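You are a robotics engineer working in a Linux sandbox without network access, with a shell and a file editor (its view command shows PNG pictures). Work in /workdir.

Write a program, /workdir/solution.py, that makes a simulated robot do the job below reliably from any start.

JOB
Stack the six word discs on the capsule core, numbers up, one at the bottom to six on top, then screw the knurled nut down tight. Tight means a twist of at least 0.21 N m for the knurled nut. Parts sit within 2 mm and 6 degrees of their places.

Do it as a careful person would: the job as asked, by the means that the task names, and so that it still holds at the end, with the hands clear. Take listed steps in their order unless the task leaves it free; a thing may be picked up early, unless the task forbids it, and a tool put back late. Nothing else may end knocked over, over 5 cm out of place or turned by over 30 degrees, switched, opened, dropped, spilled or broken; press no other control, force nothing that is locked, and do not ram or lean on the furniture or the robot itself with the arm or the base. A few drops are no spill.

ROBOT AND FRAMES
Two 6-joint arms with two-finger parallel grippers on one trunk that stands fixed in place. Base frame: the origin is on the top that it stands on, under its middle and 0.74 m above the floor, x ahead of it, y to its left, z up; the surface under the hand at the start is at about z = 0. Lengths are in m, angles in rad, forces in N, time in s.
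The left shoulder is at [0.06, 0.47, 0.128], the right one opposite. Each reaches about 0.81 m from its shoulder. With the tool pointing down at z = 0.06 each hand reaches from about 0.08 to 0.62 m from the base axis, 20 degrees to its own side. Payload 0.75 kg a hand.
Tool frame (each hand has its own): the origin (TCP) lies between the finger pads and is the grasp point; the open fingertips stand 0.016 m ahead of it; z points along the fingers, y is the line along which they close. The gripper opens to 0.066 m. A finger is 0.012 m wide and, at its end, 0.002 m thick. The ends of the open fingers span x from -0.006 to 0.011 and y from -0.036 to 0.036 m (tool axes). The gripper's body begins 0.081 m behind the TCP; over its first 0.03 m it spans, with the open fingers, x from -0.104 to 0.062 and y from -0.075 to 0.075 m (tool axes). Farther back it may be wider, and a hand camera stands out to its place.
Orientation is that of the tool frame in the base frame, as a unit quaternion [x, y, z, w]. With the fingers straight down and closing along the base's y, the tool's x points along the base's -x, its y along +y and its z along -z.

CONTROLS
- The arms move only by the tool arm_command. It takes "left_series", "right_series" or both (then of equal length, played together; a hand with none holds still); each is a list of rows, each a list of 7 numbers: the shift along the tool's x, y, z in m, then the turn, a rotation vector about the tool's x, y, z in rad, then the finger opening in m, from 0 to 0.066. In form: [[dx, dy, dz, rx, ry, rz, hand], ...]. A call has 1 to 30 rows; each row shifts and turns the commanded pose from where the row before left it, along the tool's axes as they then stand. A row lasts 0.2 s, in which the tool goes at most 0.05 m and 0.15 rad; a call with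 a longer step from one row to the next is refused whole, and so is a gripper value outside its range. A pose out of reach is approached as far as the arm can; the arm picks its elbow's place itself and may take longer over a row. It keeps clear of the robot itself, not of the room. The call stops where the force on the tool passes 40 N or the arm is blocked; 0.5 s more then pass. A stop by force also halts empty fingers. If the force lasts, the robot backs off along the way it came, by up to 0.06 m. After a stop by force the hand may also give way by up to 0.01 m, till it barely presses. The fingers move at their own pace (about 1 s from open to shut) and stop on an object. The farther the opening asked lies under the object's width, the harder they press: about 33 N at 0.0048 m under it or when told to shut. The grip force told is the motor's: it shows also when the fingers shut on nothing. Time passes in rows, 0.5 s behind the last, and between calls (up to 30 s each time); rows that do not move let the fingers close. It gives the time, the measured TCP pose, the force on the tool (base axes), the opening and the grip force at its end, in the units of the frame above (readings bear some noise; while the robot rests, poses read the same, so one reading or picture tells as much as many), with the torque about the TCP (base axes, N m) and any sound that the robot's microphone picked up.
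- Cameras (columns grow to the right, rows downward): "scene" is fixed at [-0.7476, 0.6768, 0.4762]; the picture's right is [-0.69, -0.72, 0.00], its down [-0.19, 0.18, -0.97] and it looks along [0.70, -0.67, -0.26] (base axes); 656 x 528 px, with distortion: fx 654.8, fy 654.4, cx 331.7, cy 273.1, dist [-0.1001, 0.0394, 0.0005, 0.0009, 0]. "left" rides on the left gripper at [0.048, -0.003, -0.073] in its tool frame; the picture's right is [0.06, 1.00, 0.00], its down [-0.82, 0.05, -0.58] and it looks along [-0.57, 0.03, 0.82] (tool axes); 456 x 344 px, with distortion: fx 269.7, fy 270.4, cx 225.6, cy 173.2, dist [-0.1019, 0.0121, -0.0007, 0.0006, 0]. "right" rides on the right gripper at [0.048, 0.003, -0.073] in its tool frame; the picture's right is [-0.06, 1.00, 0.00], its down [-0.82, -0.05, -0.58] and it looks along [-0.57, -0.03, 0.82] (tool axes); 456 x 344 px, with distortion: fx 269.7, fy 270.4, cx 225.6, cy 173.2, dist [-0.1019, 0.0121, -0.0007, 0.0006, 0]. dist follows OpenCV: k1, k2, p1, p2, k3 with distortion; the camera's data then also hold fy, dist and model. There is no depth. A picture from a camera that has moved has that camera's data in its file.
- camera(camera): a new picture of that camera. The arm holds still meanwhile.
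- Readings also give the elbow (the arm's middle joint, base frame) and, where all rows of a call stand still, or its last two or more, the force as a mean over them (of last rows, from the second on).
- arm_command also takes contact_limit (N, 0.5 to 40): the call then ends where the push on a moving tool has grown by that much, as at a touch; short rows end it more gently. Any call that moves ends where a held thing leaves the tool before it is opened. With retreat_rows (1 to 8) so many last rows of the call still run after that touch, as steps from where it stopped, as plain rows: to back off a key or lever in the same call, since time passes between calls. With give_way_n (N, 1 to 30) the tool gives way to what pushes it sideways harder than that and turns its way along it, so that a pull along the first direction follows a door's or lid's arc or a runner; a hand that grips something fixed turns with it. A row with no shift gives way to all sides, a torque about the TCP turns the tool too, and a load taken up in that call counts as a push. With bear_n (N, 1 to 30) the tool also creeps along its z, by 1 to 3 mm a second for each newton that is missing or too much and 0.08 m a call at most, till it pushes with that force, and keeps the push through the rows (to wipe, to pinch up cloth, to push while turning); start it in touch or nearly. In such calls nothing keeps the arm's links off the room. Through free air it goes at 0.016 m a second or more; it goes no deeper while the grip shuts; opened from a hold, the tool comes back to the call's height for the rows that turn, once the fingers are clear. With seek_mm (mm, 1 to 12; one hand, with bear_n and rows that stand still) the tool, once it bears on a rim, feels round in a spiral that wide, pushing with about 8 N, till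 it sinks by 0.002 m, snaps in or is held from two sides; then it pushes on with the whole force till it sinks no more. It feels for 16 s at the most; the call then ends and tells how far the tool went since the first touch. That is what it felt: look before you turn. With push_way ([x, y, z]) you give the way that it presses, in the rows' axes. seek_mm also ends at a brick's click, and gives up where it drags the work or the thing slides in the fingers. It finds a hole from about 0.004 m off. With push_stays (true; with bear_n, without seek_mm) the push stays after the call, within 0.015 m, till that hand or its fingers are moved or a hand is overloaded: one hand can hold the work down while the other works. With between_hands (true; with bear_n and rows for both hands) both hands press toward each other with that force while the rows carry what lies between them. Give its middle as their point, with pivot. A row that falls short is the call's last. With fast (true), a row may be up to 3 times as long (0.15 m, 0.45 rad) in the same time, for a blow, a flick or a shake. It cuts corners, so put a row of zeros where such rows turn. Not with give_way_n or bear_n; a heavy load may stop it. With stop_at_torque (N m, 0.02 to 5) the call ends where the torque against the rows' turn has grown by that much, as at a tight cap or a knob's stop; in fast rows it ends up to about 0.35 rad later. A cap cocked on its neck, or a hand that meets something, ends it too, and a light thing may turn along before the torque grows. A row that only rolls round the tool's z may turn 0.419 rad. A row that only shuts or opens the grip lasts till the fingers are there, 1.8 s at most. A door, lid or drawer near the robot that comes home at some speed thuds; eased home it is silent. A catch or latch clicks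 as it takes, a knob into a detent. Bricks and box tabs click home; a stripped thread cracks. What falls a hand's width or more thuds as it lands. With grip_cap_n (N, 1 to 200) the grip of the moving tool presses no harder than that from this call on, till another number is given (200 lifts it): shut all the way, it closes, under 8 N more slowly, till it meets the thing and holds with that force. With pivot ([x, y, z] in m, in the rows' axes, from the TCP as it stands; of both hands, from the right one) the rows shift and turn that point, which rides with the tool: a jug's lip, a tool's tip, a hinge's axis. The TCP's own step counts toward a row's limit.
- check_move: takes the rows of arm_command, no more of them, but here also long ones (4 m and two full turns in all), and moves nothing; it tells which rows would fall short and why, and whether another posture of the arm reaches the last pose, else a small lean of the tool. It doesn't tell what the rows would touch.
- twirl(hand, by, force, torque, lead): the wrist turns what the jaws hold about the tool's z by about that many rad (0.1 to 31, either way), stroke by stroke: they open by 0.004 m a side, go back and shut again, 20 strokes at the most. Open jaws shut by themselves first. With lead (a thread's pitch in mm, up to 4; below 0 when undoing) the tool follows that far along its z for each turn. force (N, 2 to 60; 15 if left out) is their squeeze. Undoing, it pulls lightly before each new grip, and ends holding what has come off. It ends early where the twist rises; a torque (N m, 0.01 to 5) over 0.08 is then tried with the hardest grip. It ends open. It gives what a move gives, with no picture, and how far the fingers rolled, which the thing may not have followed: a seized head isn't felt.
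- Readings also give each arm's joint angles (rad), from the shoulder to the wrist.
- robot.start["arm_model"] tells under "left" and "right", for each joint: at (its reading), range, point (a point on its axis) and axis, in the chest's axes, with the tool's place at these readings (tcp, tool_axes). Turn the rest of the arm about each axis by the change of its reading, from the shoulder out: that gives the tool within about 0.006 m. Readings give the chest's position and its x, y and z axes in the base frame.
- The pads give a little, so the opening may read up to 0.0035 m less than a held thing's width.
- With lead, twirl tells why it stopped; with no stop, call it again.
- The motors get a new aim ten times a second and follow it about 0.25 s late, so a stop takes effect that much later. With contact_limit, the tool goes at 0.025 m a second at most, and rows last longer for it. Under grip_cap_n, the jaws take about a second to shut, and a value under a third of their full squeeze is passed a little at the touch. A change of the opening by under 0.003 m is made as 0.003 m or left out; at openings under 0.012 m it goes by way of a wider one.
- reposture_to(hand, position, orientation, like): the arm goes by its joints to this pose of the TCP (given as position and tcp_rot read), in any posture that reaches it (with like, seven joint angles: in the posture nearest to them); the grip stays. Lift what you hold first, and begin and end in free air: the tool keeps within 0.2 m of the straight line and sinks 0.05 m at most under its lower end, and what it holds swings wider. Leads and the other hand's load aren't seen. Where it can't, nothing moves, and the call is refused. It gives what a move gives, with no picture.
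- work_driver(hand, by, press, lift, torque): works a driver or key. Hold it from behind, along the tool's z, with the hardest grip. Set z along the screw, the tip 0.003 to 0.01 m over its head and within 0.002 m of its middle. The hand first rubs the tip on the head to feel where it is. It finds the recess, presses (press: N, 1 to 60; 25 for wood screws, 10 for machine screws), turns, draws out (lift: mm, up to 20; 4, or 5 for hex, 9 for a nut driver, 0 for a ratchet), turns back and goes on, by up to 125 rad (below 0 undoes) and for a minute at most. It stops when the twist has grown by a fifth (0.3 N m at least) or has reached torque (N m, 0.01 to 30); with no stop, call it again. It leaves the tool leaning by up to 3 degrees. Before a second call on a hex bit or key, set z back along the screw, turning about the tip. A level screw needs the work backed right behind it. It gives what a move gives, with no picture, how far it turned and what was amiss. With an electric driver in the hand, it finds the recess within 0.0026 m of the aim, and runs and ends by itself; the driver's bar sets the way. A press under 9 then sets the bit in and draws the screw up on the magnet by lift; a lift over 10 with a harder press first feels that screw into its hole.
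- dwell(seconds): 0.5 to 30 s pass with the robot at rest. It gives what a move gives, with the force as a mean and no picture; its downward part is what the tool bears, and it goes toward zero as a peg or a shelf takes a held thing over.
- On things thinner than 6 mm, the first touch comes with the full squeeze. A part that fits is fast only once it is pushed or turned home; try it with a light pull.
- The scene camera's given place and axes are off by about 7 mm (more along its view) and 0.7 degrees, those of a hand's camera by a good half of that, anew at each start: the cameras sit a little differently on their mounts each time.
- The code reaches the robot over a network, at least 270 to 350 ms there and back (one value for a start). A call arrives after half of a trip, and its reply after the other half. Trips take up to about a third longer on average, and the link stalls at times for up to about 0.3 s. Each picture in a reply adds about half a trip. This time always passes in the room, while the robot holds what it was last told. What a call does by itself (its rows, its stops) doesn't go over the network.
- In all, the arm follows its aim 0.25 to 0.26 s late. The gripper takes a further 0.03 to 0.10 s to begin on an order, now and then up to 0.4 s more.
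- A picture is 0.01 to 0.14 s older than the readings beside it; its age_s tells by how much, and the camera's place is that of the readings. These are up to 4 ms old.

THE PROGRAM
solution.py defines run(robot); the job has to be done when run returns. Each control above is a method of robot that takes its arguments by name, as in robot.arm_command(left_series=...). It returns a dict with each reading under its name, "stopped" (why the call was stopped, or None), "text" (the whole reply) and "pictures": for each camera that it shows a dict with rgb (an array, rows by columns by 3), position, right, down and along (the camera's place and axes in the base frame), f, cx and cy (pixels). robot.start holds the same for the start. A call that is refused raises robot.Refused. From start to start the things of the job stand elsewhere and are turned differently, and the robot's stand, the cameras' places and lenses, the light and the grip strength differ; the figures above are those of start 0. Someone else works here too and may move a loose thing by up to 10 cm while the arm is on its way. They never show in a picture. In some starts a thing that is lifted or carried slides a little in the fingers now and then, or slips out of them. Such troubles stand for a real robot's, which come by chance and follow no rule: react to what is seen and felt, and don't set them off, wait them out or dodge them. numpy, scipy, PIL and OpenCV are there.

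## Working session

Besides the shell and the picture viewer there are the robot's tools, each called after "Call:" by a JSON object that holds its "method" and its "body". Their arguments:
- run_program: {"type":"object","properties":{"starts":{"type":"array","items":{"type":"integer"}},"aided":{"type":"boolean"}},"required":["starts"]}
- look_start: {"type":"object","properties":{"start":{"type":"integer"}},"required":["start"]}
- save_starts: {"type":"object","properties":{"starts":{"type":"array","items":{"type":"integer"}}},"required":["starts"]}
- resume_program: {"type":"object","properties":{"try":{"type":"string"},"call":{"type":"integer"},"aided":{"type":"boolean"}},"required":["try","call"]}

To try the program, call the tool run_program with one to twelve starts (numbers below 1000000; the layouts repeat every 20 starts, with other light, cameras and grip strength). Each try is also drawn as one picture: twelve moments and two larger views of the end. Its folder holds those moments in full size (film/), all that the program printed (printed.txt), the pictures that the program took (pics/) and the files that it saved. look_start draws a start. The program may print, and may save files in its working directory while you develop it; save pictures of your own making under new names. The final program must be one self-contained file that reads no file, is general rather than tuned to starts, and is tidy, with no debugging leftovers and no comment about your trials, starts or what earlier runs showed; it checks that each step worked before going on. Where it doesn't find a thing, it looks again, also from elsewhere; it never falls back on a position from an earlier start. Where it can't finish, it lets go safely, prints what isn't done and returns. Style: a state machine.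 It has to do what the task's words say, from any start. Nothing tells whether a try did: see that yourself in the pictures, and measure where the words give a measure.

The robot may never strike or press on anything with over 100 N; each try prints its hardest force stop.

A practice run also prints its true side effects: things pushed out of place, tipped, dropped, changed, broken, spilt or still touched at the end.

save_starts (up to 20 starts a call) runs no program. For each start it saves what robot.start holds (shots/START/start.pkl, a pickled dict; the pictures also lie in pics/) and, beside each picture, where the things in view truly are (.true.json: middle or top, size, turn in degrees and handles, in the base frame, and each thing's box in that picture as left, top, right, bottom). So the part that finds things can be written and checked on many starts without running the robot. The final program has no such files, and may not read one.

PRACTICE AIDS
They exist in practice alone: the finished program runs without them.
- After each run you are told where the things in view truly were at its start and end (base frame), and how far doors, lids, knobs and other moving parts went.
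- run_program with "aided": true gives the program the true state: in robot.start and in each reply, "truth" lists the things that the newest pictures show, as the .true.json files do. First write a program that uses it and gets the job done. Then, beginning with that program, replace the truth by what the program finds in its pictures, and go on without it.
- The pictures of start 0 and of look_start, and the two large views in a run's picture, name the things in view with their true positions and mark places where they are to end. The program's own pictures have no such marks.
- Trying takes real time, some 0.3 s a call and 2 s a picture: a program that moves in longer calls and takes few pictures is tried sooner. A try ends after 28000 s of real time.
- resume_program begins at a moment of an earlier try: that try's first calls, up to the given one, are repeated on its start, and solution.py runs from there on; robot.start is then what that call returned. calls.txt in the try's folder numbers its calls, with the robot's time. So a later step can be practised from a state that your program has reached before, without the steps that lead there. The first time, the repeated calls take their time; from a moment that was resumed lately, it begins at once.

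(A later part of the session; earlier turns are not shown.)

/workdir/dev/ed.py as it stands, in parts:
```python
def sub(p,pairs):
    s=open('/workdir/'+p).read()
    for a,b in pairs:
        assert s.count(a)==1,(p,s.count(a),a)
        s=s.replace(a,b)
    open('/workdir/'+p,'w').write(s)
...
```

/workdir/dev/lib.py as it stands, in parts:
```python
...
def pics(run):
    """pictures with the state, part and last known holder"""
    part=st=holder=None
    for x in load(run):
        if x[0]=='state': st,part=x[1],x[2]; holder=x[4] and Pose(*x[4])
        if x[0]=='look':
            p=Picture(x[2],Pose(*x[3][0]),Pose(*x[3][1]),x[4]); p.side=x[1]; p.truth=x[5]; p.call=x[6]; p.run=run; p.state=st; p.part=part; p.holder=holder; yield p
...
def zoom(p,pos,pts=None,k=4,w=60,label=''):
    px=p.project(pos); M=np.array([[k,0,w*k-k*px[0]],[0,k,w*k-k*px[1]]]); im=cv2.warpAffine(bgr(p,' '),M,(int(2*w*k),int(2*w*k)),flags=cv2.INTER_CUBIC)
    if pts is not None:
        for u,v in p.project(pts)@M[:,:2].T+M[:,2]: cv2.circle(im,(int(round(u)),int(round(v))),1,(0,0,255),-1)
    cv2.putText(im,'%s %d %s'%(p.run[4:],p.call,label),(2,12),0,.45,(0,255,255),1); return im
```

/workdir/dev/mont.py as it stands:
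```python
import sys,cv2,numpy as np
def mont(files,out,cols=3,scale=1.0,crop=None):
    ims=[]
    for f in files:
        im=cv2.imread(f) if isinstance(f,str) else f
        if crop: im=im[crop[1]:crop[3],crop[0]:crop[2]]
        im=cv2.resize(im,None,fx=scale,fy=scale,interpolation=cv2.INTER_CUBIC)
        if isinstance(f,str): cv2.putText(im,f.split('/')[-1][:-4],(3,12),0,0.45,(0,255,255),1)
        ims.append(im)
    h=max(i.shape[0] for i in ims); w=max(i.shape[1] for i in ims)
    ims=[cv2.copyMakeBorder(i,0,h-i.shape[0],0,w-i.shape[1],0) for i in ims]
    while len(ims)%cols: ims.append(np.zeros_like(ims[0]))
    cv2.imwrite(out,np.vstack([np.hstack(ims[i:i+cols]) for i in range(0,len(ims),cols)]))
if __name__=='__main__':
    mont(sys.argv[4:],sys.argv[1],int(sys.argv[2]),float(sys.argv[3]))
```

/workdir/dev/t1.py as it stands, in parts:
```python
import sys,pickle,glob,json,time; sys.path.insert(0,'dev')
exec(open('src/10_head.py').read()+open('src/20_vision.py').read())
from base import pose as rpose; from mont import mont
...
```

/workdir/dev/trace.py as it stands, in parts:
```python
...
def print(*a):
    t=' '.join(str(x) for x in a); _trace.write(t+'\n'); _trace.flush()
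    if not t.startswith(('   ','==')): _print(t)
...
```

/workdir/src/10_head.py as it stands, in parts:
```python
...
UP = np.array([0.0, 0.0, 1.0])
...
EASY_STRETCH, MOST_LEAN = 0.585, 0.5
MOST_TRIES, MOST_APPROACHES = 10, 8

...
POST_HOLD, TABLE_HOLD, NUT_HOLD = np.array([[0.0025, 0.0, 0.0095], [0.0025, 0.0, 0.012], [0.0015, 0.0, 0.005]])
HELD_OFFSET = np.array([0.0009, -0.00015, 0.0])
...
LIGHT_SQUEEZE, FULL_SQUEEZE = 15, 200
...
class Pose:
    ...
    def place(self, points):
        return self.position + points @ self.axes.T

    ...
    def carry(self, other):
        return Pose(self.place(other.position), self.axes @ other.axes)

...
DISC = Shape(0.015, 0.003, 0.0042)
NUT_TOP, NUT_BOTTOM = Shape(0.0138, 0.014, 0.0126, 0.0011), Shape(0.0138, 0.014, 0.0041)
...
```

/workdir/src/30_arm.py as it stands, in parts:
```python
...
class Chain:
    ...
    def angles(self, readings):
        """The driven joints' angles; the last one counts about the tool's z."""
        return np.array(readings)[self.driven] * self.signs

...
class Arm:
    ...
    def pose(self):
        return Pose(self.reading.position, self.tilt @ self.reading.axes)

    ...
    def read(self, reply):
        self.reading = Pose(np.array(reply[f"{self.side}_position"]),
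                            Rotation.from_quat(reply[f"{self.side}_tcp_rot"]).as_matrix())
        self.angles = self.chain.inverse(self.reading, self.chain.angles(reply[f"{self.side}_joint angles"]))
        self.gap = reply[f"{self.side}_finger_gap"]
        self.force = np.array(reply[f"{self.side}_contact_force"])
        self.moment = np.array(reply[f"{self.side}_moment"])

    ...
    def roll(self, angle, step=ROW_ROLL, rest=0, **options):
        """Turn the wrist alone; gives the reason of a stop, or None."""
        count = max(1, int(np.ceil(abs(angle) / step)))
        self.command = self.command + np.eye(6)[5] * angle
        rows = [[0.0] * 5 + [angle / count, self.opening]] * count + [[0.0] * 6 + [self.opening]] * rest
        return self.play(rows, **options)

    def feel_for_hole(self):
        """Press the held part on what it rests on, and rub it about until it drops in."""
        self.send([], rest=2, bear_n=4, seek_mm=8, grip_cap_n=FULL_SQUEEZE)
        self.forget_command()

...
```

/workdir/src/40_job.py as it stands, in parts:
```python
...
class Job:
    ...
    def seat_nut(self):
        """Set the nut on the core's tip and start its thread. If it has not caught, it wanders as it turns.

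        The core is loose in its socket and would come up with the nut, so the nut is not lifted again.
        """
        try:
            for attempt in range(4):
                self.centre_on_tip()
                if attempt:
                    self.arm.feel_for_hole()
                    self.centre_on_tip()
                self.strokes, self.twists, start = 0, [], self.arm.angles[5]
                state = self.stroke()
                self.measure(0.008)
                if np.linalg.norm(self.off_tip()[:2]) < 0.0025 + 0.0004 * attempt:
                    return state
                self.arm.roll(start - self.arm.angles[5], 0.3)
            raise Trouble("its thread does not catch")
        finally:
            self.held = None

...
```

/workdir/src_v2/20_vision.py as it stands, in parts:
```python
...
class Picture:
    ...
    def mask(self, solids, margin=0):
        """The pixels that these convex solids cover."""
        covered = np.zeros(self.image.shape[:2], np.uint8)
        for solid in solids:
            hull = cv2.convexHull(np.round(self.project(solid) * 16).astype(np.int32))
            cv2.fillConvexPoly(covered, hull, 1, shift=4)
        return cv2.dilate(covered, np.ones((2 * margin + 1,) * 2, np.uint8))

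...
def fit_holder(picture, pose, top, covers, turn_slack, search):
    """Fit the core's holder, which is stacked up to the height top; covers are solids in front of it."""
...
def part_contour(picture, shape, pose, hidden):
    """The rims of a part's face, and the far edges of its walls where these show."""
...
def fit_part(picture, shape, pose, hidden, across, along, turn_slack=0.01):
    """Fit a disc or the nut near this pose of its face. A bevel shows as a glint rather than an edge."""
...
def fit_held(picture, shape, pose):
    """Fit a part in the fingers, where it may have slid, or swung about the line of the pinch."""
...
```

```bash
cd /workdir && for r in 042_start116 043_start121 044_start128 045_start116 046_start116 047_start116 048_start121 049_start121; do echo "=== $r"; grep -v "^   " runs/$r/printed.txt | cut -c1-260 | head -30; done; cat dev/trace.py
```

```text
=== 042_start116
start t None [290.  -40.2  61.3] [0.5 2.7 6.7] e [0.4 2.4 0.2] held [ 1.7 -0.3  1.7] ax [-0.  0.] disc [285 -50  38] y-92 t0 | nut [286 -46  55] y-113 t2 | core [285 -50  28] y-90 t0
{'stopped': None, 'time': 486.8, 'the right tool went since the first touch': [-0.0009, -0.0019, -0.002]}
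seek t 486.8 [289.6 -41.8  59.3] [ -1.1 -12.7   8.6] e [-0.7 -0.6  1.4] held [ 2.8  0.1 -1.6] ax [-0.  0.] disc [285 -49  39] y-92 t1 | nut [285 -49  54] y-110 t1 | core [285 -49  28] y-90 t1
None
rolled t 492.1 [290.1 -42.9  59.1] [ 1.1 -8.2  5.7] e [0.6 2.9 0.5] held [ 2.3  0.1 -1.1] ax [0. 0.] disc [285 -47  39] y-92 t5 | nut [285 -46  54] y75 t5 | core [285 -49  29] y-90 t5
open disc [285 -50  38] y-91 t0 | nut [285 -50  53] y81 t0 | core [285 -50  28] y-88 t0
=== 043_start121
start t None [287.  -49.5  67.3] [0.6 0.5 8.5] e [ 0.4  0.1 -1.2] held [ 1.9 -0.4  5.4] ax [-0. -0.] disc [285 -49  38] y-110 t0 | nut [285 -50  54] y86 t0 | core [285 -50  28] y-90 t0
{'stopped': None, 'time': 407.8, 'the right tool went since the first touch': [-0.0003, -0.0033, -0.0002]}
seek t 407.8 [286.7 -52.5  66.9] [-1.1 -0.6  8. ] e [-0.3 -4.4  2.2] held [3.2 0.  1.9] ax [-0. -0.] disc [285 -52  39] y-109 t4 | nut [285 -53  55] y81 t4 | core [285 -51  29] y-90 t4
None
rolled t 411.5 [287.3 -53.7  65.4] [ 0.   1.1 10.5] e [-0.2  0.5 -0.5] held [ 2.9 -0.3  2.5] ax [-0. -0.] disc [285 -49  38] y-111 t1 | nut [285 -50  53] y-104 t1 | core [285 -50  28] y-91 t1
open disc [285 -50  38] y-111 t0 | nut [285 -50  53] y-104 t0 | core [285 -50  28] y-92 t0
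=== 044_start128
start t None [238.  -58.   69.5] [2.9 7.8 5.7] e [-0.5 -1.3  0.2] held [-1.4  0.4  4.1] ax [-0.  0.] disc [235 -50  38] y-119 t1 | nut [235 -50  54] y83 t1 | core [235 -50  28] y-91 t1
{'stopped': None, 'time': 412.1, 'the right tool went since the first touch': [0.0003, 0.0043, -0.002]}
seek t 412.1 [238.4 -53.6  67.9] [-2.4 -2.7  4.1] e [-0.4  1.9  0.6] held [-0.4  0.8  1.5] ax [-0.  0.] disc [235 -48  39] y-118 t4 | nut [235 -47  55] y80 t4 | core [235 -49  29] y-90 t4
None
rolled t 417.8 [239.4 -53.4  66.6] [-1.1 -1.6  5.5] e [1.  1.9 0.9] held [ 0.  -0.1  0.1] ax [-0.  0.] disc [236 -49  39] y-119 t3 | nut [237 -49  54] y-100 t3 | core [236 -50  29] y-90 t3
open disc [235 -49  38] y-119 t0 | nut [235 -50  53] y-100 t0 | core [235 -50  28] y-90 t0
=== 045_start116
centred 18 [ 0.1 -0.6  1.3] disc [286 -49  38] y-90 t0 | nut [285 -49  54] y-113 t1 | core [285 -50  28] y-90 t0
stroked 20 disc [286 -48  39] y-91 t3 | nut [286 -48  54] y75 t3 | core [285 -49  29] y-90 t3
opened disc [286 -50  38] y-90 t0 | nut [285 -50  53] y75 t0 | core [285 -50  28] y-90 t0
=== 046_start116
centred 20 [-0.5  1.7  1.8] disc [285 -50  38] y-92 t0 | nut [285 -44  55] y-112 t2 | core [285 -50  28] y-90 t0
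stroked 22 disc [285 -50  38] y-92 t0 | nut [291 -47  55] y74 t3 | core [285 -50  28] y-90 t0
centred 34 [-0.2  0.  -0.8] disc [285 -48  39] y-93 t4 | nut [285 -47  55] y-153 t4 | core [285 -49  29] y-90 t4
felt 36 disc [285 -51  39] y-93 t4 | nut [285 -53  55] y-153 t4 | core [285 -51  29] y-90 t4
centred 41 [ 0.9 -1.7 -0.6] disc [285 -49  39] y-93 t2 | nut [286 -49  54] y-153 t2 | core [285 -49  28] y-90 t2
stroked 43 disc [286 -47  37] y-60 t6 | disc [286 -47  40] y-93 t6 | nut [286 -46  55] y14 t6 | core [286 -49  29] y-90 t6
opened disc [286 -47  37] y-60 t5 | disc [286 -47  40] y-93 t5 | nut [286 -46  55] y15 t5 | core [286 -49  29] y-90 t5
=== 047_start116
centred 17 [0.9 0.6 2.9] disc [285 -50  38] y-92 t0 | nut [283 -48  55] y-112 t0 | core [285 -50  28] y-90 t0
stroked 19 disc [285 -50  38] y-93 t0 | nut [284 -45  55] y74 t1 | core [285 -50  28] y-91 t0
centred 57 [ 0.4  1.5 -0.8] disc [283 -49  39] y-92 t4 | nut [282 -49  55] y-141 t4 | core [284 -49  29] y-90 t4
felt 59 disc [285 -49  38] y-90 t0 | nut [285 -50  54] y-139 t0 | core [285 -50  28] y-88 t0
centred 84 [ 1.9 -1.1  1.5] disc [284 -49  38] y-92 t1 | nut [284 -50  54] y-141 t1 | core [285 -50  28] y-90 t1
stroked 86 disc [284 -47  39] y-92 t4 | nut [284 -47  54] y45 t4 | core [285 -49  29] y-90 t4
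centred 93 [ 1.1 -0.5  1.1] disc [284 -49  39] y-92 t1 | nut [283 -50  54] y-141 t1 | core [284 -50  28] y-90 t1
felt 95 disc [285 -51  39] y-92 t4 | nut [285 -53  55] y-138 t4 | core [285 -51  29] y-90 t4
centred 111 [ 2.1 -1.5  1.8] disc [284 -49  38] y-92 t0 | nut [284 -50  54] y-139 t0 | core [285 -50  28] y-90 t0
stroked 113 disc [285 -48  39] y-92 t3 | nut [285 -48  54] y46 t3 | core [285 -49  29] y-90 t3
centred 132 [ 1.8 -0.6  0.7] disc [284 -49  38] y-92 t0 | nut [284 -50  54] y-140 t0 | core [285 -50  28] y-90 t0
felt 134 disc [286 -51  39] y-92 t4 | nut [286 -53  55] y-138 t4 | core [285 -51  29] y-90 t4
centred 154 [ 2.4 -0.6  0.9] disc [284 -49  38] y-92 t0 | nut [284 -50  54] y-139 t0 | core [285 -50  28] y-90 t0
stroked 156 disc [285 -49  38] y-92 t1 | nut [285 -49  54] y46 t1 | core [285 -49  28] y-90 t1
opened disc [285 -50  38] y-92 t0 | nut [285 -50  53] y46 t0 | core [285 -50  28] y-90 t0
=== 048_start121
centred 18 [0.1 0.7 0.1] disc [285 -50  38] y-109 t0 | nut [285 -53  55] y86 t0 | core [285 -50  28] y-90 t0
stroked 20 disc [285 -50  38] y-110 t0 | nut [282 -48  55] y-96 t1 | core [285 -50  28] y-91 t0
centred 33 [ 1.  -0.4 10.3] disc [286 -47  39] y-111 t7 | nut [286 -45  55] y-23 t7 | core [285 -48  30] y-90 t7
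felt 35 disc [285 -52  39] y-112 t5 | nut [285 -53  55] y-28 t5 | core [285 -51  29] y-90 t5
SEAT_NUT, the knurled nut: it does not show between the fingers
opened disc [285 -50  38] y-134 t0 | nut [285 -50  54] y-42 t0 | core [285 -50  28] y-91 t0
=== 049_start121
centred 21 [ 0.  -0.   0.3] disc [285 -50  38] y-109 t0 | nut [287 -49  55] y86 t0 | core [285 -50  28] y-90 t0
stroked 23 disc [286 -48  39] y-108 t4 | nut [286 -47  55] y-101 t5 | core [286 -49  29] y-90 t4
centred 39 [-1.8  0.5 -0.9] disc [286 -49  38] y-108 t1 | nut [286 -49  54] y80 t1 | core [285 -50  28] y-90 t1
felt 41 disc [285 -51  39] y-108 t3 | nut [284 -52  55] y78 t2 | core [285 -51  29] y-90 t3
centred 51 [-2.   0.3 -0.8] disc [286 -49  38] y-108 t0 | nut [285 -49  54] y78 t0 | core [285 -50  28] y-90 t0
stroked 53 disc [286 -48  39] y-108 t4 | nut [286 -47  54] y-105 t4 | core [285 -49  29] y-90 t4
opened disc [285 -51  38] y-108 t0 | nut [285 -50  53] y-105 t0 | core [285 -50  28] y-90 t0
import pickle, traceback, time as _time
np.set_printoptions(precision=1, suppress=True, linewidth=220)
LOG=[]; CALLS=[0]; TRUTH={}; VERBOSE=[True]; LAST={}
_print=print; _trace=open('trace.txt','w')
def print(*a):
    t=' '.join(str(x) for x in a); _trace.write(t+'\n'); _trace.flush()
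    if not t.startswith(('   ','==')): _print(t)
def mm(v): return np.round(np.asarray(v)*1000,1)
def deg(R): return np.round(np.degrees(turn_vector(R)),1)
class Spy:
    def __init__(s,robot): s._r=robot; s.start=robot.start; s.Refused=robot.Refused; LOG.append(('start',robot.start)); TRUTH['now']=robot.start.get('truth')
    def __getattr__(s,name):
        f=getattr(s._r,name)
        def call(**k):
            r=f(**k); CALLS[0]+=1; LAST['time']=r.get('time',LAST.get('time'))
            if name=='camera': TRUTH['now']=r.get('truth'); LAST['pic']=r['pictures']
            else: LOG.append((name,k,r,CALLS[0]))
            if r.get('stopped') or name not in('camera','arm_command') or any(w in r['text'] for w in('sound','heard','reach')):
                print('   !![%d] %s:'%(CALLS[0],name),r.get('stopped'),{a:b for a,b in r.items() if not a.startswith(('left_','right_','chest','stopped')) and a not in('text','pictures','truth') and 'joints allow' not in a})
            return r
        return call

_look=Arm.look
def look(self):
    p=_look(self); p.call=CALLS[0]
    LOG.append(('look',self.side,LAST['pic'][self.side],[(q.position,q.axes) for q in(p.camera,p.tool)],p.gap,TRUTH['now'],CALLS[0]))
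    return p
Arm.look=look
_glide=Arm.glide
def glide(self,goals,pace,**o):
    s=_glide(self,goals,pace,**o); g=goals[-1]
    if VERBOSE[0]: print('   [%d] %s -> %s err %s %s F %s gap %.1f'%(CALLS[0],self.side[0],mm(g.position),mm(self.pose.position-g.position),deg(self.pose.axes@g.axes.T),self.force,self.gap*1000))
    return s
Arm.glide=glide
def show(tag,f,frame=None):
    p=f.pose if frame is None else frame.relative(f.pose)
    print('   [%d] %s s%.2f v%.2f %s axis %s'%(CALLS[0],tag,f.support,f.visible,mm(p.position),np.round(np.degrees(p.axes[:2,2]),1)))
def pp(p): return '%s ax %s'%(mm(p.position),np.round(np.degrees(p.axes[:2,2]),1))
def truth():
    return ' | '.join('%s %s y%.0f t%s'%(t['name'].split()[1][:4],(np.array(t['centre'])*1000).round().astype(int),t['yaw'],t['tilt']) for t in TRUTH['now'] or [] if t['name'] in('knurled nut','capsule core') or (t['name']=='word disc' and t['centre'][2]>0.0365))
def hook(cls,name,before=None,after=None):
    f=getattr(cls,name)
    def g(self,*a,**k):
        if before: before(self,*a)
        r=f(self,*a,**k)
        if after: after(self,r,*a)
        return r
    setattr(cls,name,g)
def spyfn(name):
    f=globals()[name]
    def g(*a,**k):
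        r=f(*a,**k); LAST[name]=r; LAST[name+' args']=a; return r
    globals()[name]=g
for _n in('fit_part','fit_held','fit_holder','find_holder','read_face','fit_fingers'): spyfn(_n)
def say(s): print('   [%d] %s'%(CALLS[0],s))
def sv(f): return 's%.2f v%.2f'%(f.support,f.visible)
for _s in State:
    if hasattr(Job,_s.name.lower()):
        hook(Job,_s.name.lower(),before=lambda j,_n=_s.name: (print('== %s part %d [%d] t %s cpu %.0f'%(_n,j.part,CALLS[0],LAST.get('time'),_time.process_time())),LOG.append(('state',_n,j.part,CALLS[0],j.holder and (j.holder.position,j.holder.axes)))))
hook(Arm,'calibrate',after=lambda a,r,p: say('%s mount %s n%d'%(a.side,mm(a.mount.position),len(a.mounts))))
hook(Arm,'settle',after=lambda a,r,p,*_: say('settle %s miss %s F %s'%(r,mm(a.pose.position-p),a.force)))
hook(Arm,'grip',after=lambda a,r,o: say('grip %.0f gap %.1f force %s at %s'%(o*1000,a.gap*1000,[x for x in LOG if x[0]=='arm_command'][-1][2][a.side+'_grasp_force'],mm(a.pose.position))))
hook(Arm,'roll',after=lambda a,r,*_: say('roll q7 %.3f lead %.3f at %s F %s M %s'%(a.angles[5],a.command[5]-a.angles[5],mm(a.pose.position),a.force,np.round(a.moment*100))))
hook(Job,'thread_disc',after=lambda j,r: say('LEARN [0 0 0] %s -> aim [0 0 0]'%(r==State.INSPECT)))
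hook(Job,'note',after=lambda j,r,p: say('note '+' '.join('%d%s%s'%(s.part,'?' if s.overturned else '',mm(s.pose.position).round().astype(int)) for s in r)))
hook(Job,'free_yaw',after=lambda j,r,p: say('yaw %.0f crowding %s'%(np.degrees(r),[round(100*crowding(p,j.target.place(-UP*j.shape.height),y)) for y in -j.arm.outward*np.radians(np.arange(-40,140,10))])))
for _n in('find_offered','fit_offered'):
    def _w(p,s,e,_f=globals()[_n],_n=_n):
        f=_f(p,s,e); say('%s %s expected %s now %s'%(_n,sv(f),pp(p.tool.relative(e)),pp(p.tool.relative(f.pose)))); return f
    globals()[_n]=_w
hook(Job,'realign',before=lambda j,r: say('realign '+r))
hook(Job,'pick',before=lambda j: say('arm %s lean %.2f target %s'%(j.arm.side,j.lean,mm(j.target.position))))
hook(Job,'view_core',after=lambda j,r: say('holder %s %s tilt %s'%(sv(LAST['find_holder']),pp(LAST['find_holder'].pose),deg(j.arm.tilt))))
hook(Job,'recognise',after=lambda j,r,p: say('recognised '+pp(j.target)+' overturned %s'%j.overturned))
hook(Job,'track_target',after=lambda j,r,*a: say('target %s %s tool %s'%(sv(LAST['fit_part']),pp(j.target),pp(a[0].tool.relative(j.target)))))
hook(Job,'track_held',after=lambda j,r,*a: say('held %s %s'%(sv(LAST['fit_held']),pp(j.held))))
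hook(Job,'track_holder',after=lambda j,r,*a: say('holder %s %s'%(sv(LAST['fit_holder']),pp(j.holder))))
hook(Job,'off_tip',after=lambda j,r: say('    e %s F %s'%(mm(r),j.arm.force)))
hook(Job,'nut_on_core',after=lambda j,r,p: say('nut %s printed %s in holder %s  %s'%(sv(LAST['fit_part']),LAST['read_face'].printed,r and mm(r.position-j.holder.position),truth())))
hook(Job,'inspect',after=lambda j,r: say('inspected %s top %s %s'%(sv(LAST['fit_part']),mm(LAST['fit_part'].pose.position-j.holder.position),LAST['read_face'].printed)))
hook(Job,'plumb',before=lambda j,p: LAST.update(t0=j.arm.tilt),after=lambda j,r,p: j.part>3 and say('plumb disc %s holder %s change %s tilt %s'%(sv(LAST['fit_part']),sv(LAST['fit_holder']),deg(j.arm.tilt@LAST['t0'].T),deg(j.arm.tilt))))
hook(Arm,'bend_wrist',after=lambda a,r,g,b: say('bent %s q %s err %s %s'%(a.side,np.round(a.angles*57.3),mm(a.pose.position-g.position),deg(a.pose.axes@g.axes.T))))
hook(Job,'tighten',after=lambda j,r: say('twists %s'%np.round(np.array(j.twists)*100)))
```

```bash
cd /workdir && cat dev/seat2.py; cat dev/lib.py 2>/dev/null | head -40; ls dev; cat dev/rb.sh dev/rs.sh; cat dev/tail.py
```

```text
import glob,re,sys
import numpy as np
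for f in sorted(sum((glob.glob(f'/workdir/runs/{a}*/trace.txt') for a in sys.argv[1:]),[])):
    L=open(f).read().split('\n')
    for i,l in enumerate(L):
        if l.startswith('== SEAT_NUT'):
            j=i+1
            while not L[j].startswith('=='): j+=1
            B=L[i:j]
            vec=lambda x,k=1: np.array([float(v) for v in re.findall(r'\[([^]]*)\]',x)[k].split()])
            try:
                e=vec([x for x in B if '  e [' in x][-1]); held=vec([x for x in B if ' held ' in x][-1]); hol=vec([x for x in B if ' holder ' in x][-1])
                roll=[x for x in B if 'roll q7' in x][0]
            except IndexError: continue
            at=vec(roll); F=vec(roll,2)
            nut=next((x for x in L[j:j+12] if ' nut s' in x),'] ?')
            op=next((x for x in L[j:j+3] if 'grip 66' in x),None)
            print(f.split('/')[-2].ljust(13),'e',str(e).ljust(18),'held',str(held).ljust(18),'after',str(np.round(at-hol,1)).ljust(18),'F',str(F).ljust(18),'open',op and np.round(vec(op)-hol,1),nut.split('holder')[-1])
exec(open('/workdir/dev/lg.py').read().split("if __name__")[0])
def pics(run):
    """pictures with the state, part and last known holder"""
    part=st=holder=None
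    for x in load(run):
        if x[0]=='state': st,part=x[1],x[2]; holder=x[4] and Pose(*x[4])
        if x[0]=='look':
            p=Picture(x[2],Pose(*x[3][0]),Pose(*x[3][1]),x[4]); p.side=x[1]; p.truth=x[5]; p.call=x[6]; p.run=run; p.state=st; p.part=part; p.holder=holder; yield p
def held_sets(run):
    cur=None; out=[]
    for p in pics(run):
        if 0.02<p.gap<0.032:
            if p.state=='PICK': cur=(p.part,p,[]); out.append(cur)
            elif cur: cur[2].append(p)
    return out
def zoom(p,pos,pts=None,k=4,w=60,label=''):
    px=p.project(pos); M=np.array([[k,0,w*k-k*px[0]],[0,k,w*k-k*px[1]]]); im=cv2.warpAffine(bgr(p,' '),M,(int(2*w*k),int(2*w*k)),flags=cv2.INTER_CUBIC)
    if pts is not None:
        for u,v in p.project(pts)@M[:,:2].T+M[:,2]: cv2.circle(im,(int(round(u)),int(round(v))),1,(0,0,255),-1)
    cv2.putText(im,'%s %d %s'%(p.run[4:],p.call,label),(2,12),0,.45,(0,255,255),1); return im
a1.py
a2.py
a3.py
a4.py
a5.py
a6.py
a7.py
base.py
build.py
c1.py
c2.py
c3.py
c4.py
c5.py
c6.py
c7.py
ed.py
f1.py
f2.py
f3.py
f4.py
f5.py
f6.py
f7.py
faces.pkl
g1.py
g2.py
h2.py
h3.py
h4.py
hold4.pkl
k1.py
k2.py
k3.py
k4.py
k5.py
k6.py
kin.py
lay.py
lg.py
lib.py
m.png
m1.png
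m2.png
mkres.py
mont.py
n1.py
n2.py
n3.py
p1.py
p10.py
p11.py
p12.py
p13.py
p14.py
p15.py
p16.py
p17.py
p2.py
p3.py
p4.py
p5.py
p6.py
p7.py
p8.py
p9.py
pnp4.pkl
q1.py
q2.py
q3.py
q4.py
r1.py
rb.sh
res.py
rows.pkl
rs.sh
s1.py
s2.py
s3.py
s4.py
sc0.png
sc12.png
sc16.png
sc4.png
sc8.png
seat.pkl
seat.py
seat2.py
shots.py
spots.pkl
sum.sh
t1.py
t2.py
t3.py
t4.py
tail.py
trace.py
v1.py
v2.py
vis.py
w1.pkl
w1.py
w10.py
w11.py
w12.pkl
w12.py
w13.py
w2.py
w3.pkl
w3.py
w4.py
w5.py
w6.py
w7.py
w8.py
w9.pkl
w9.py
x1.py
y1.py
y2.py
y3.py
# usage: rb.sh RUN CALL BIAS
python dev/mkres.py $1 $2 && echo "SIDE='right'; BIAS=$3" >> dev/res.py && python dev/build.py dev/res.py dev/p17.py
# usage: rs.sh RUN CALL SIDE [script]
python dev/mkres.py $1 $2 && echo "SIDE='$3'" >> dev/res.py && python dev/build.py dev/res.py ${4:-dev/p14.py}
_run=run
def run(robot):
    try: _run(Spy(robot))
    except Exception: print(traceback.format_exc())
    pickle.dump(LOG,open('log.pkl','wb'))
```

```bash
cd /workdir && cat dev/lg.py | head -30; cat > dev/z1.py <<'EOF'
import sys,glob
exec(open('/workdir/dev/lib.py').read())
ims=[]
for run in sys.argv[1:]:
    holder=None
    for p in pics(run):
        if p.state!='SEAT_NUT' or not p.truth or not 0.02<p.gap<0.032: continue
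        T={t['name']:t for t in sorted(p.truth,key=lambda t:t['centre'][2])}
        holder=holder or p.holder
        g=p.tool.carry(Pose(NUT_HOLD*[1,1,0.6],np.diag([-1.,1,-1])))
        f=fit_held(p,NUT_TOP,g)
        cover=f.pose.place(NUT_TOP.solid)
        h=fit_holder(p,holder,0.039,[cover],0.0005,0.008); holder=Pose(h.pose.position,holder.axes)
        top=Pose(holder.place(UP*0.039),holder.axes)
        hidden=p.fingers|p.mask([cover],2)
        d=fit_part(p,DISC,top,hidden,0.005,0.001)
        und=f.pose.place(-UP*0.014)-p.tool.axes@(HELD_OFFSET*[1,-1,1])
        tn=np.array(T['knurled nut']['centre']); td=np.array(T['word disc']['centre']); tc=np.array(T['capsule core']['centre'])
        print(run,p.call,'nut s%.2f'%f.support,'off',np.round((und-holder.place(UP*0.048))*1000,1),'disc s%.2f v%.2f'%(d.support,d.visible),np.round((d.pose.position-top.position)*1000,1),'true nut-disc',np.round((tn-td)[:2]*1000,1),'tilt',T['capsule core']['tilt'])
        ims.append(zoom(p,top.position,d.pose.place(part_contour(p,DISC,d.pose,hidden)[0]),k=2,w=75))
n=min(len(ims),24); idx=np.linspace(0,len(ims)-1,n).astype(int); ims=[ims[i] for i in idx]
while len(ims)%6: ims.append(ims[0]*0)
cv2.imwrite('/workdir/dev/m.png',np.vstack([np.hstack(ims[i:i+6]) for i in range(0,len(ims),6)]))
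EOF
python dev/z1.py 045_start116 046_start116 047_start116 048_start121 049_start121
```

```text
import sys,pickle,glob,time; sys.path.insert(0,'/workdir/dev')
exec(''.join(open(f).read() for f in sorted(glob.glob('/workdir/src/*.py'))))
from mont import mont
np.set_printoptions(precision=1,suppress=True,linewidth=220)
def mm(v): return np.round(np.asarray(v)*1000,1)
def load(run):
    f=glob.glob(f'/workdir/runs/{run}*/log.pkl')[0]; return pickle.load(open(f,'rb'))
def looks(run):
    for x in load(run):
        if x[0]=='look':
            p=Picture(x[2],Pose(*x[3][0]),Pose(*x[3][1]),x[4]); p.side=x[1]; p.truth=x[5]; p.call=x[6]; p.extra=x[7] if len(x)>7 else None; yield p
def bgr(p,label=None):
    im=np.ascontiguousarray(p.image[:,:,::-1]).astype(np.uint8); cv2.putText(im,label or f'{p.call} {p.side}',(3,12),0,0.45,(0,255,255),1); return im
def dots(im,p,pts,col=(0,0,255),s=1):
    for u,v in p.project(pts): cv2.circle(im,(int(round((u+.5)*s-.5)),int(round((v+.5)*s-.5))),0 if s<2 else 1,col,-1)
if __name__=='__main__':
    want=[int(a) for a in sys.argv[2:]]
    ims=[bgr(p) for p in looks(sys.argv[1]) if p.call in want]
    mont(ims,'/workdir/dev/m.png',min(4,len(ims)),1)
045_start116 18 nut s0.99 off [ 0.1 -0.6  1.4] disc s0.75 v0.50 [ 0.1 -1.8 -6.3] true nut-disc [-1.  0.] tilt 0
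045_start116 20 nut s1.00 off [0.9 1.5 1.3] disc s0.70 v0.50 [ 1.   2.4 -5. ] true nut-disc [0. 0.] tilt 3
045_start116 21 nut s1.00 off [1.1 1.4 1.1] disc s0.80 v0.50 [ 1.   2.8 -7.3] true nut-disc [0. 0.] tilt 3
046_start116 15 nut s0.98 off [-0.6  4.6  2.3] disc s0.76 v0.52 [-0.3 -0.8  1.8] true nut-disc [0. 6.] tilt 0
046_start116 18 nut s0.97 off [-0.3  4.5  2.3] disc s0.72 v0.52 [-0.1 -0.7  1.2] true nut-disc [0. 6.] tilt 0
046_start116 20 nut s0.96 off [-0.5  4.7  1.8] disc s0.73 v0.52 [-0.2 -1.   1.7] true nut-disc [0. 6.] tilt 0
046_start116 22 nut s0.97 off [6.1 2.3 1.7] disc s0.80 v0.26 [ 0.6 -0.5  0.3] true nut-disc [6. 3.] tilt 0
046_start116 23 nut s0.97 off [6.1 1.8 0.7] disc s0.78 v0.27 [0.8 0.  2.2] true nut-disc [6. 3.] tilt 0
046_start116 34 nut s0.96 off [-0.5  2.9 -0.3] disc s0.70 v0.50 [-0.7  0.7 -1.4] true nut-disc [0. 1.] tilt 4
046_start116 36 nut s0.99 off [-0.3 -2.9  0.7] disc s0.65 v0.48 [-0.4 -2.2 -6.4] true nut-disc [ 0. -2.] tilt 4
046_start116 37 nut s0.99 off [-0.2 -2.8  0.7] disc s0.57 v0.48 [-0.3 -2.2 -6.1] true nut-disc [ 0. -1.] tilt 4
046_start116 39 nut s0.98 off [ 0.6 -0.3  0.6] disc s0.73 v0.50 [-0.5 -2.  -5.6] true nut-disc [0. 0.] tilt 0
046_start116 41 nut s0.97 off [ 0.7  0.6 -0. ] disc s0.67 v0.51 [-0.3 -1.5 -6.4] true nut-disc [1. 0.] tilt 2
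046_start116 43 nut s0.99 off [ 1.7  1.5 -1.7] disc s0.73 v0.38 [1.2 2.7 0.1] true nut-disc [0. 1.] tilt 6
046_start116 44 nut s0.99 off [ 2.2  1.9 -0.8] disc s0.63 v0.38 [ 1.2  2.6 -0.3] true nut-disc [1. 1.] tilt 6
047_start116 17 nut s1.00 off [-2.3  0.7  2.4] disc s0.74 v0.45 [-0.1 -0.6  1.4] true nut-disc [-2.  2.] tilt 0
047_start116 19 nut s0.98 off [-0.6  3.8  1.5] disc s0.71 v0.40 [ 0.7  3.  -2.2] true nut-disc [-1.  5.] tilt 0
047_start116 20 nut s0.98 off [-0.6  3.9  2.3] disc s0.64 v0.44 [ 0.4  2.5 -6.4] true nut-disc [-1.  5.] tilt 0
047_start116 26 nut s0.98 off [-0.6 -1.1  1.4] disc s0.66 v0.43 [-0.3 -0.9  2.1] true nut-disc [ 0. -1.] tilt 0
047_start116 31 nut s0.98 off [-0.6 -1.1  1.5] disc s0.75 v0.47 [-0.5 -0.9 -3. ] true nut-disc [ 0. -1.] tilt 0
047_start116 35 nut s0.99 off [-0.  -1.5  2. ] disc s0.73 v0.46 [-0.4 -0.6 -3.6] true nut-disc [ 0. -1.] tilt 0
047_start116 37 nut s0.99 off [-0.1 -0.9  1.1] disc s0.70 v0.47 [-0.4 -0.8 -3.1] true nut-disc [ 0. -1.] tilt 0
047_start116 39 nut s0.99 off [-0.3 -1.5  2. ] disc s0.78 v0.47 [-0.5 -0.8 -3.6] true nut-disc [ 0. -1.] tilt 0
047_start116 57 nut s0.97 off [-2.2  1.3 -0.3] disc s0.63 v0.51 [-1.5 -1.6 -7.5] true nut-disc [-1.  0.] tilt 4
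047_start116 59 nut s0.99 off [-0.  -1.3  1.4] disc s0.77 v0.44 [-0.4 -1.2  2.3] true nut-disc [ 0. -1.] tilt 0
047_start116 60 nut s0.99 off [-0.  -1.3  1.4] disc s0.71 v0.44 [-0.4 -1.1  2.5] true nut-disc [ 0. -1.] tilt 0
047_start116 64 nut s0.98 off [ 0.1 -0.9  0.7] disc s0.71 v0.43 [-0.3 -1.   2.3] true nut-disc [ 0. -1.] tilt 0
047_start116 68 nut s0.99 off [ 0.3 -1.3  1.5] disc s0.71 v0.50 [-0.5 -2.6 -5.6] true nut-disc [ 0. -1.] tilt 0
047_start116 70 nut s0.99 off [ 0.1 -1.2  1.1] disc s0.71 v0.50 [-0.1 -2.1 -7.5] true nut-disc [ 0. -1.] tilt 0
047_start116 72 nut s0.99 off [-0.1 -1.3  1.5] disc s0.70 v0.41 [-0.4 -1.   2.2] true nut-disc [ 0. -1.] tilt 0
047_start116 74 nut s0.99 off [-0.2 -1.5  1.4] disc s0.65 v0.45 [-0.6 -1.1 -1.1] true nut-disc [0. 0.] tilt 0
047_start116 84 nut s0.99 off [-1.1 -1.2  1.5] disc s0.69 v0.49 [-1.1 -1.9 -7.2] true nut-disc [ 0. -1.] tilt 1
047_start116 86 nut s0.99 off [0.1 2.1 0.9] disc s0.82 v0.45 [-0.   2.1 -0.2] true nut-disc [0. 0.] tilt 4
047_start116 87 nut s0.99 off [-0.7  1.8  0.7] disc s0.74 v0.45 [-0.   2.  -0.6] true nut-disc [0. 0.] tilt 4
047_start116 93 nut s0.99 off [-1.6 -0.8  1.4] disc s0.63 v0.49 [-2.  -2.6 -4.5] true nut-disc [-1. -1.] tilt 1
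047_start116 95 nut s0.98 off [ 0.  -3.4  0.1] disc s0.71 v0.20 [-0.3 -0.7 -0.2] true nut-disc [ 0. -2.] tilt 4
047_start116 97 nut s0.99 off [ 0.1 -3.5  0.4] disc s0.62 v0.42 [-0.4 -2.5 -0.8] true nut-disc [ 0. -2.] tilt 4
047_start116 101 nut s0.98 off [ 0.4 -0.7  0. ] disc s0.76 v0.49 [-1.  -2.9 -4.8] true nut-disc [ 0. -1.] tilt 0
047_start116 104 nut s0.98 off [ 0.3 -0.7 -0.4] disc s0.72 v0.40 [-0.7 -1.   2.7] true nut-disc [ 0. -1.] tilt 0
047_start116 106 nut s0.98 off [-0.  -0.5 -0.4] disc s0.71 v0.50 [-1.1 -2.3 -6.2] true nut-disc [ 0. -1.] tilt 0
047_start116 111 nut s0.98 off [-0.4 -0.5 -0.4] disc s0.65 v0.50 [-0.8 -1.8 -7.8] true nut-disc [ 0. -1.] tilt 0
047_start116 113 nut s0.99 off [ 0.7  0.4 -0.9] disc s0.71 v0.44 [ 0.3  1.8 -0.8] true nut-disc [0. 0.] tilt 3
047_start116 114 nut s0.99 off [ 0.7  0.8 -1.3] disc s0.67 v0.44 [-0.   1.5  0.1] true nut-disc [0. 0.] tilt 3
047_start116 120 nut s0.98 off [-1.1  0.3 -1.8] disc s0.61 v0.48 [-0.9 -2.2 -6.8] true nut-disc [ 0. -1.] tilt 1
047_start116 124 nut s0.98 off [-1.1 -0.2 -0.6] disc s0.68 v0.48 [-1.  -2.2 -6.8] true nut-disc [ 0. -1.] tilt 0
047_start116 126 nut s0.98 off [-0.7 -0.1 -0.9] disc s0.71 v0.49 [-0.9 -1.9 -7.6] true nut-disc [ 0. -1.] tilt 0
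047_start116 132 nut s0.99 off [-1.1  0.3 -1.6] disc s0.76 v0.49 [-0.9 -1.8 -7.9] true nut-disc [ 0. -1.] tilt 0
047_start116 134 nut s0.98 off [ 1.9 -2.9 -1. ] disc s0.77 v0.46 [ 0.2 -2.8 -7.1] true nut-disc [ 0. -2.] tilt 4
047_start116 136 nut s0.98 off [ 1.1 -2.7 -1. ] disc s0.61 v0.41 [ 0.7 -2.  -1.5] true nut-disc [ 1. -2.] tilt 4
047_start116 141 nut s0.97 off [ 1.3 -2.1 -1.1] disc s0.70 v0.47 [ 0.4 -2.6 -7.3] true nut-disc [ 1. -1.] tilt 3
047_start116 144 nut s0.96 off [ 0.7 -1.3 -1.6] disc s0.74 v0.48 [-0.  -2.3 -8.2] true nut-disc [ 1. -2.] tilt 2
047_start116 146 nut s0.96 off [ 0.7  0.3 -1.7] disc s0.71 v0.39 [-0.3 -0.2  0.7] true nut-disc [ 0. -1.] tilt 0
047_start116 148 nut s0.97 off [ 0.6  0.6 -2. ] disc s0.70 v0.49 [-0.7 -2.3 -6.3] true nut-disc [ 0. -1.] tilt 0
047_start116 154 nut s0.97 off [-0.6  0.7 -2.1] disc s0.73 v0.39 [-0.2  0.1  0.2] true nut-disc [ 0. -1.] tilt 0
047_start116 156 nut s0.99 off [ 0.2 -1.6 -4.1] disc s0.79 v0.40 [-0.1  1.6  2.7] true nut-disc [0. 0.] tilt 1
047_start116 157 nut s0.99 off [ 0.1 -1.4 -3.8] disc s0.86 v0.40 [-0.1  1.6  2.7] true nut-disc [0. 0.] tilt 1
048_start121 18 nut s0.94 off [-0.1 -2.6 -0.7] disc s0.75 v0.16 [ 0.6  0.3 -0.3] true nut-disc [ 0. -3.] tilt 0
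048_start121 20 nut s0.97 off [-4.2  1.4  0.9] disc s0.77 v0.46 [ 0.   2.3 -6. ] true nut-disc [-3.  2.] tilt 0
048_start121 21 nut s0.96 off [-3.9  1.7  2. ] disc s0.76 v0.47 [-0.3  3.3 -2.8] true nut-disc [-3.  2.] tilt 0
048_start121 23 nut s0.90 off [ 0.9 -5.6 11. ] disc s0.85 v0.32 [ 0.2 -0.2  0.4] true nut-disc [1. 1.] tilt 5
048_start121 33 nut s0.75 off [ 0.4 -6.1 -4. ] disc s0.00 v0.00 [0. 0. 0.] true nut-disc [0. 2.] tilt 7
048_start121 35 nut s0.76 off [ -3.5 -15.  -18.1] disc s0.25 v0.21 [-0.  -0.4 -0.2] true nut-disc [ 0. -1.] tilt 5
048_start121 39 nut s0.80 off [ -0.1  -3.7 -19.7] disc s0.36 v0.16 [ 0.5 -0.2 -0.2] true nut-disc [0. 0.] tilt 5
049_start121 21 nut s0.94 off [2.9 1.  0.3] disc s0.78 v0.51 [ 0.5 -2.7 -4.8] true nut-disc [2. 1.] tilt 0
049_start121 23 nut s0.95 off [0.9 2.2 1.3] disc s0.72 v0.50 [ 0.6  2.8 -6. ] true nut-disc [0. 1.] tilt 4
049_start121 24 nut s0.95 off [0.7 2.4 1.5] disc s0.71 v0.50 [ 0.5  3.1 -5.1] true nut-disc [0. 1.] tilt 4
049_start121 29 nut s0.95 off [ 0.8  0.3 -0.1] disc s0.60 v0.48 [ 0.5 -0.6  1.7] true nut-disc [1. 0.] tilt 0
049_start121 35 nut s0.94 off [ 1.1  1.1 -0.5] disc s0.71 v0.53 [ 0.5 -2.9 -3.8] true nut-disc [0. 1.] tilt 1
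049_start121 39 nut s0.94 off [ 1.2  1.5 -0.9] disc s0.72 v0.52 [ 0.6 -2.1 -5.9] true nut-disc [0. 0.] tilt 1
049_start121 41 nut s0.96 off [-0.5 -2.7  2.1] disc s0.77 v0.51 [ 0.1 -2.9 -7.4] true nut-disc [-1. -1.] tilt 3
049_start121 46 nut s0.96 off [-0.9 -2.9  2.3] disc s0.55 v0.50 [-0.4 -3.3 -4.2] true nut-disc [-1. -1.] tilt 3
049_start121 49 nut s0.96 off [-0.2 -0.4  0.4] disc s0.73 v0.52 [ 0.2 -2.6 -6.3] true nut-disc [0. 0.] tilt 0
049_start121 51 nut s0.96 off [ 0.9  1.5 -0.9] disc s0.71 v0.53 [ 0.6 -2.6 -4.5] true nut-disc [-1.  0.] tilt 0
049_start121 53 nut s0.95 off [0.4 1.9 0.9] disc s0.73 v0.50 [ 0.6  2.8 -6.3] true nut-disc [0. 1.] tilt 4
049_start121 54 nut s0.94 off [0.6 2.3 1.4] disc s0.75 v0.49 [ 0.7  2.5 -7.3] true nut-disc [0. 1.] tilt 4
```

```bash
cd /workdir && cat > /tmp/e.py <<'EOF'
exec(open('dev/ed.py').read())
sub('src/40_job.py',[
("for attempt in range(4):","for attempt in range(MOST_SEATINGS):"),
("< 0.0025 + 0.0004 * attempt:","< 0.0032 + 0.0004 * attempt:"),
("self.arm.roll(start - self.arm.angles[5], 0.3)","self.arm.roll(start - self.arm.angles[5], 0.3, grip_cap_n=FULL_SQUEEZE)"),
])
sub('src/10_head.py',[("MOST_TRIES, MOST_APPROACHES = 10, 8","MOST_TRIES, MOST_APPROACHES, MOST_SEATINGS = 10, 8, 3")])
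sub('src/30_arm.py',[("bear_n=4, seek_mm=8, grip_cap_n=FULL_SQUEEZE)","bear_n=4, seek_mm=8)")])
EOF
python /tmp/e.py && python dev/build.py && python -c "import ast;ast.parse(open('solution.py').read())"
```

```text
(no output)
```

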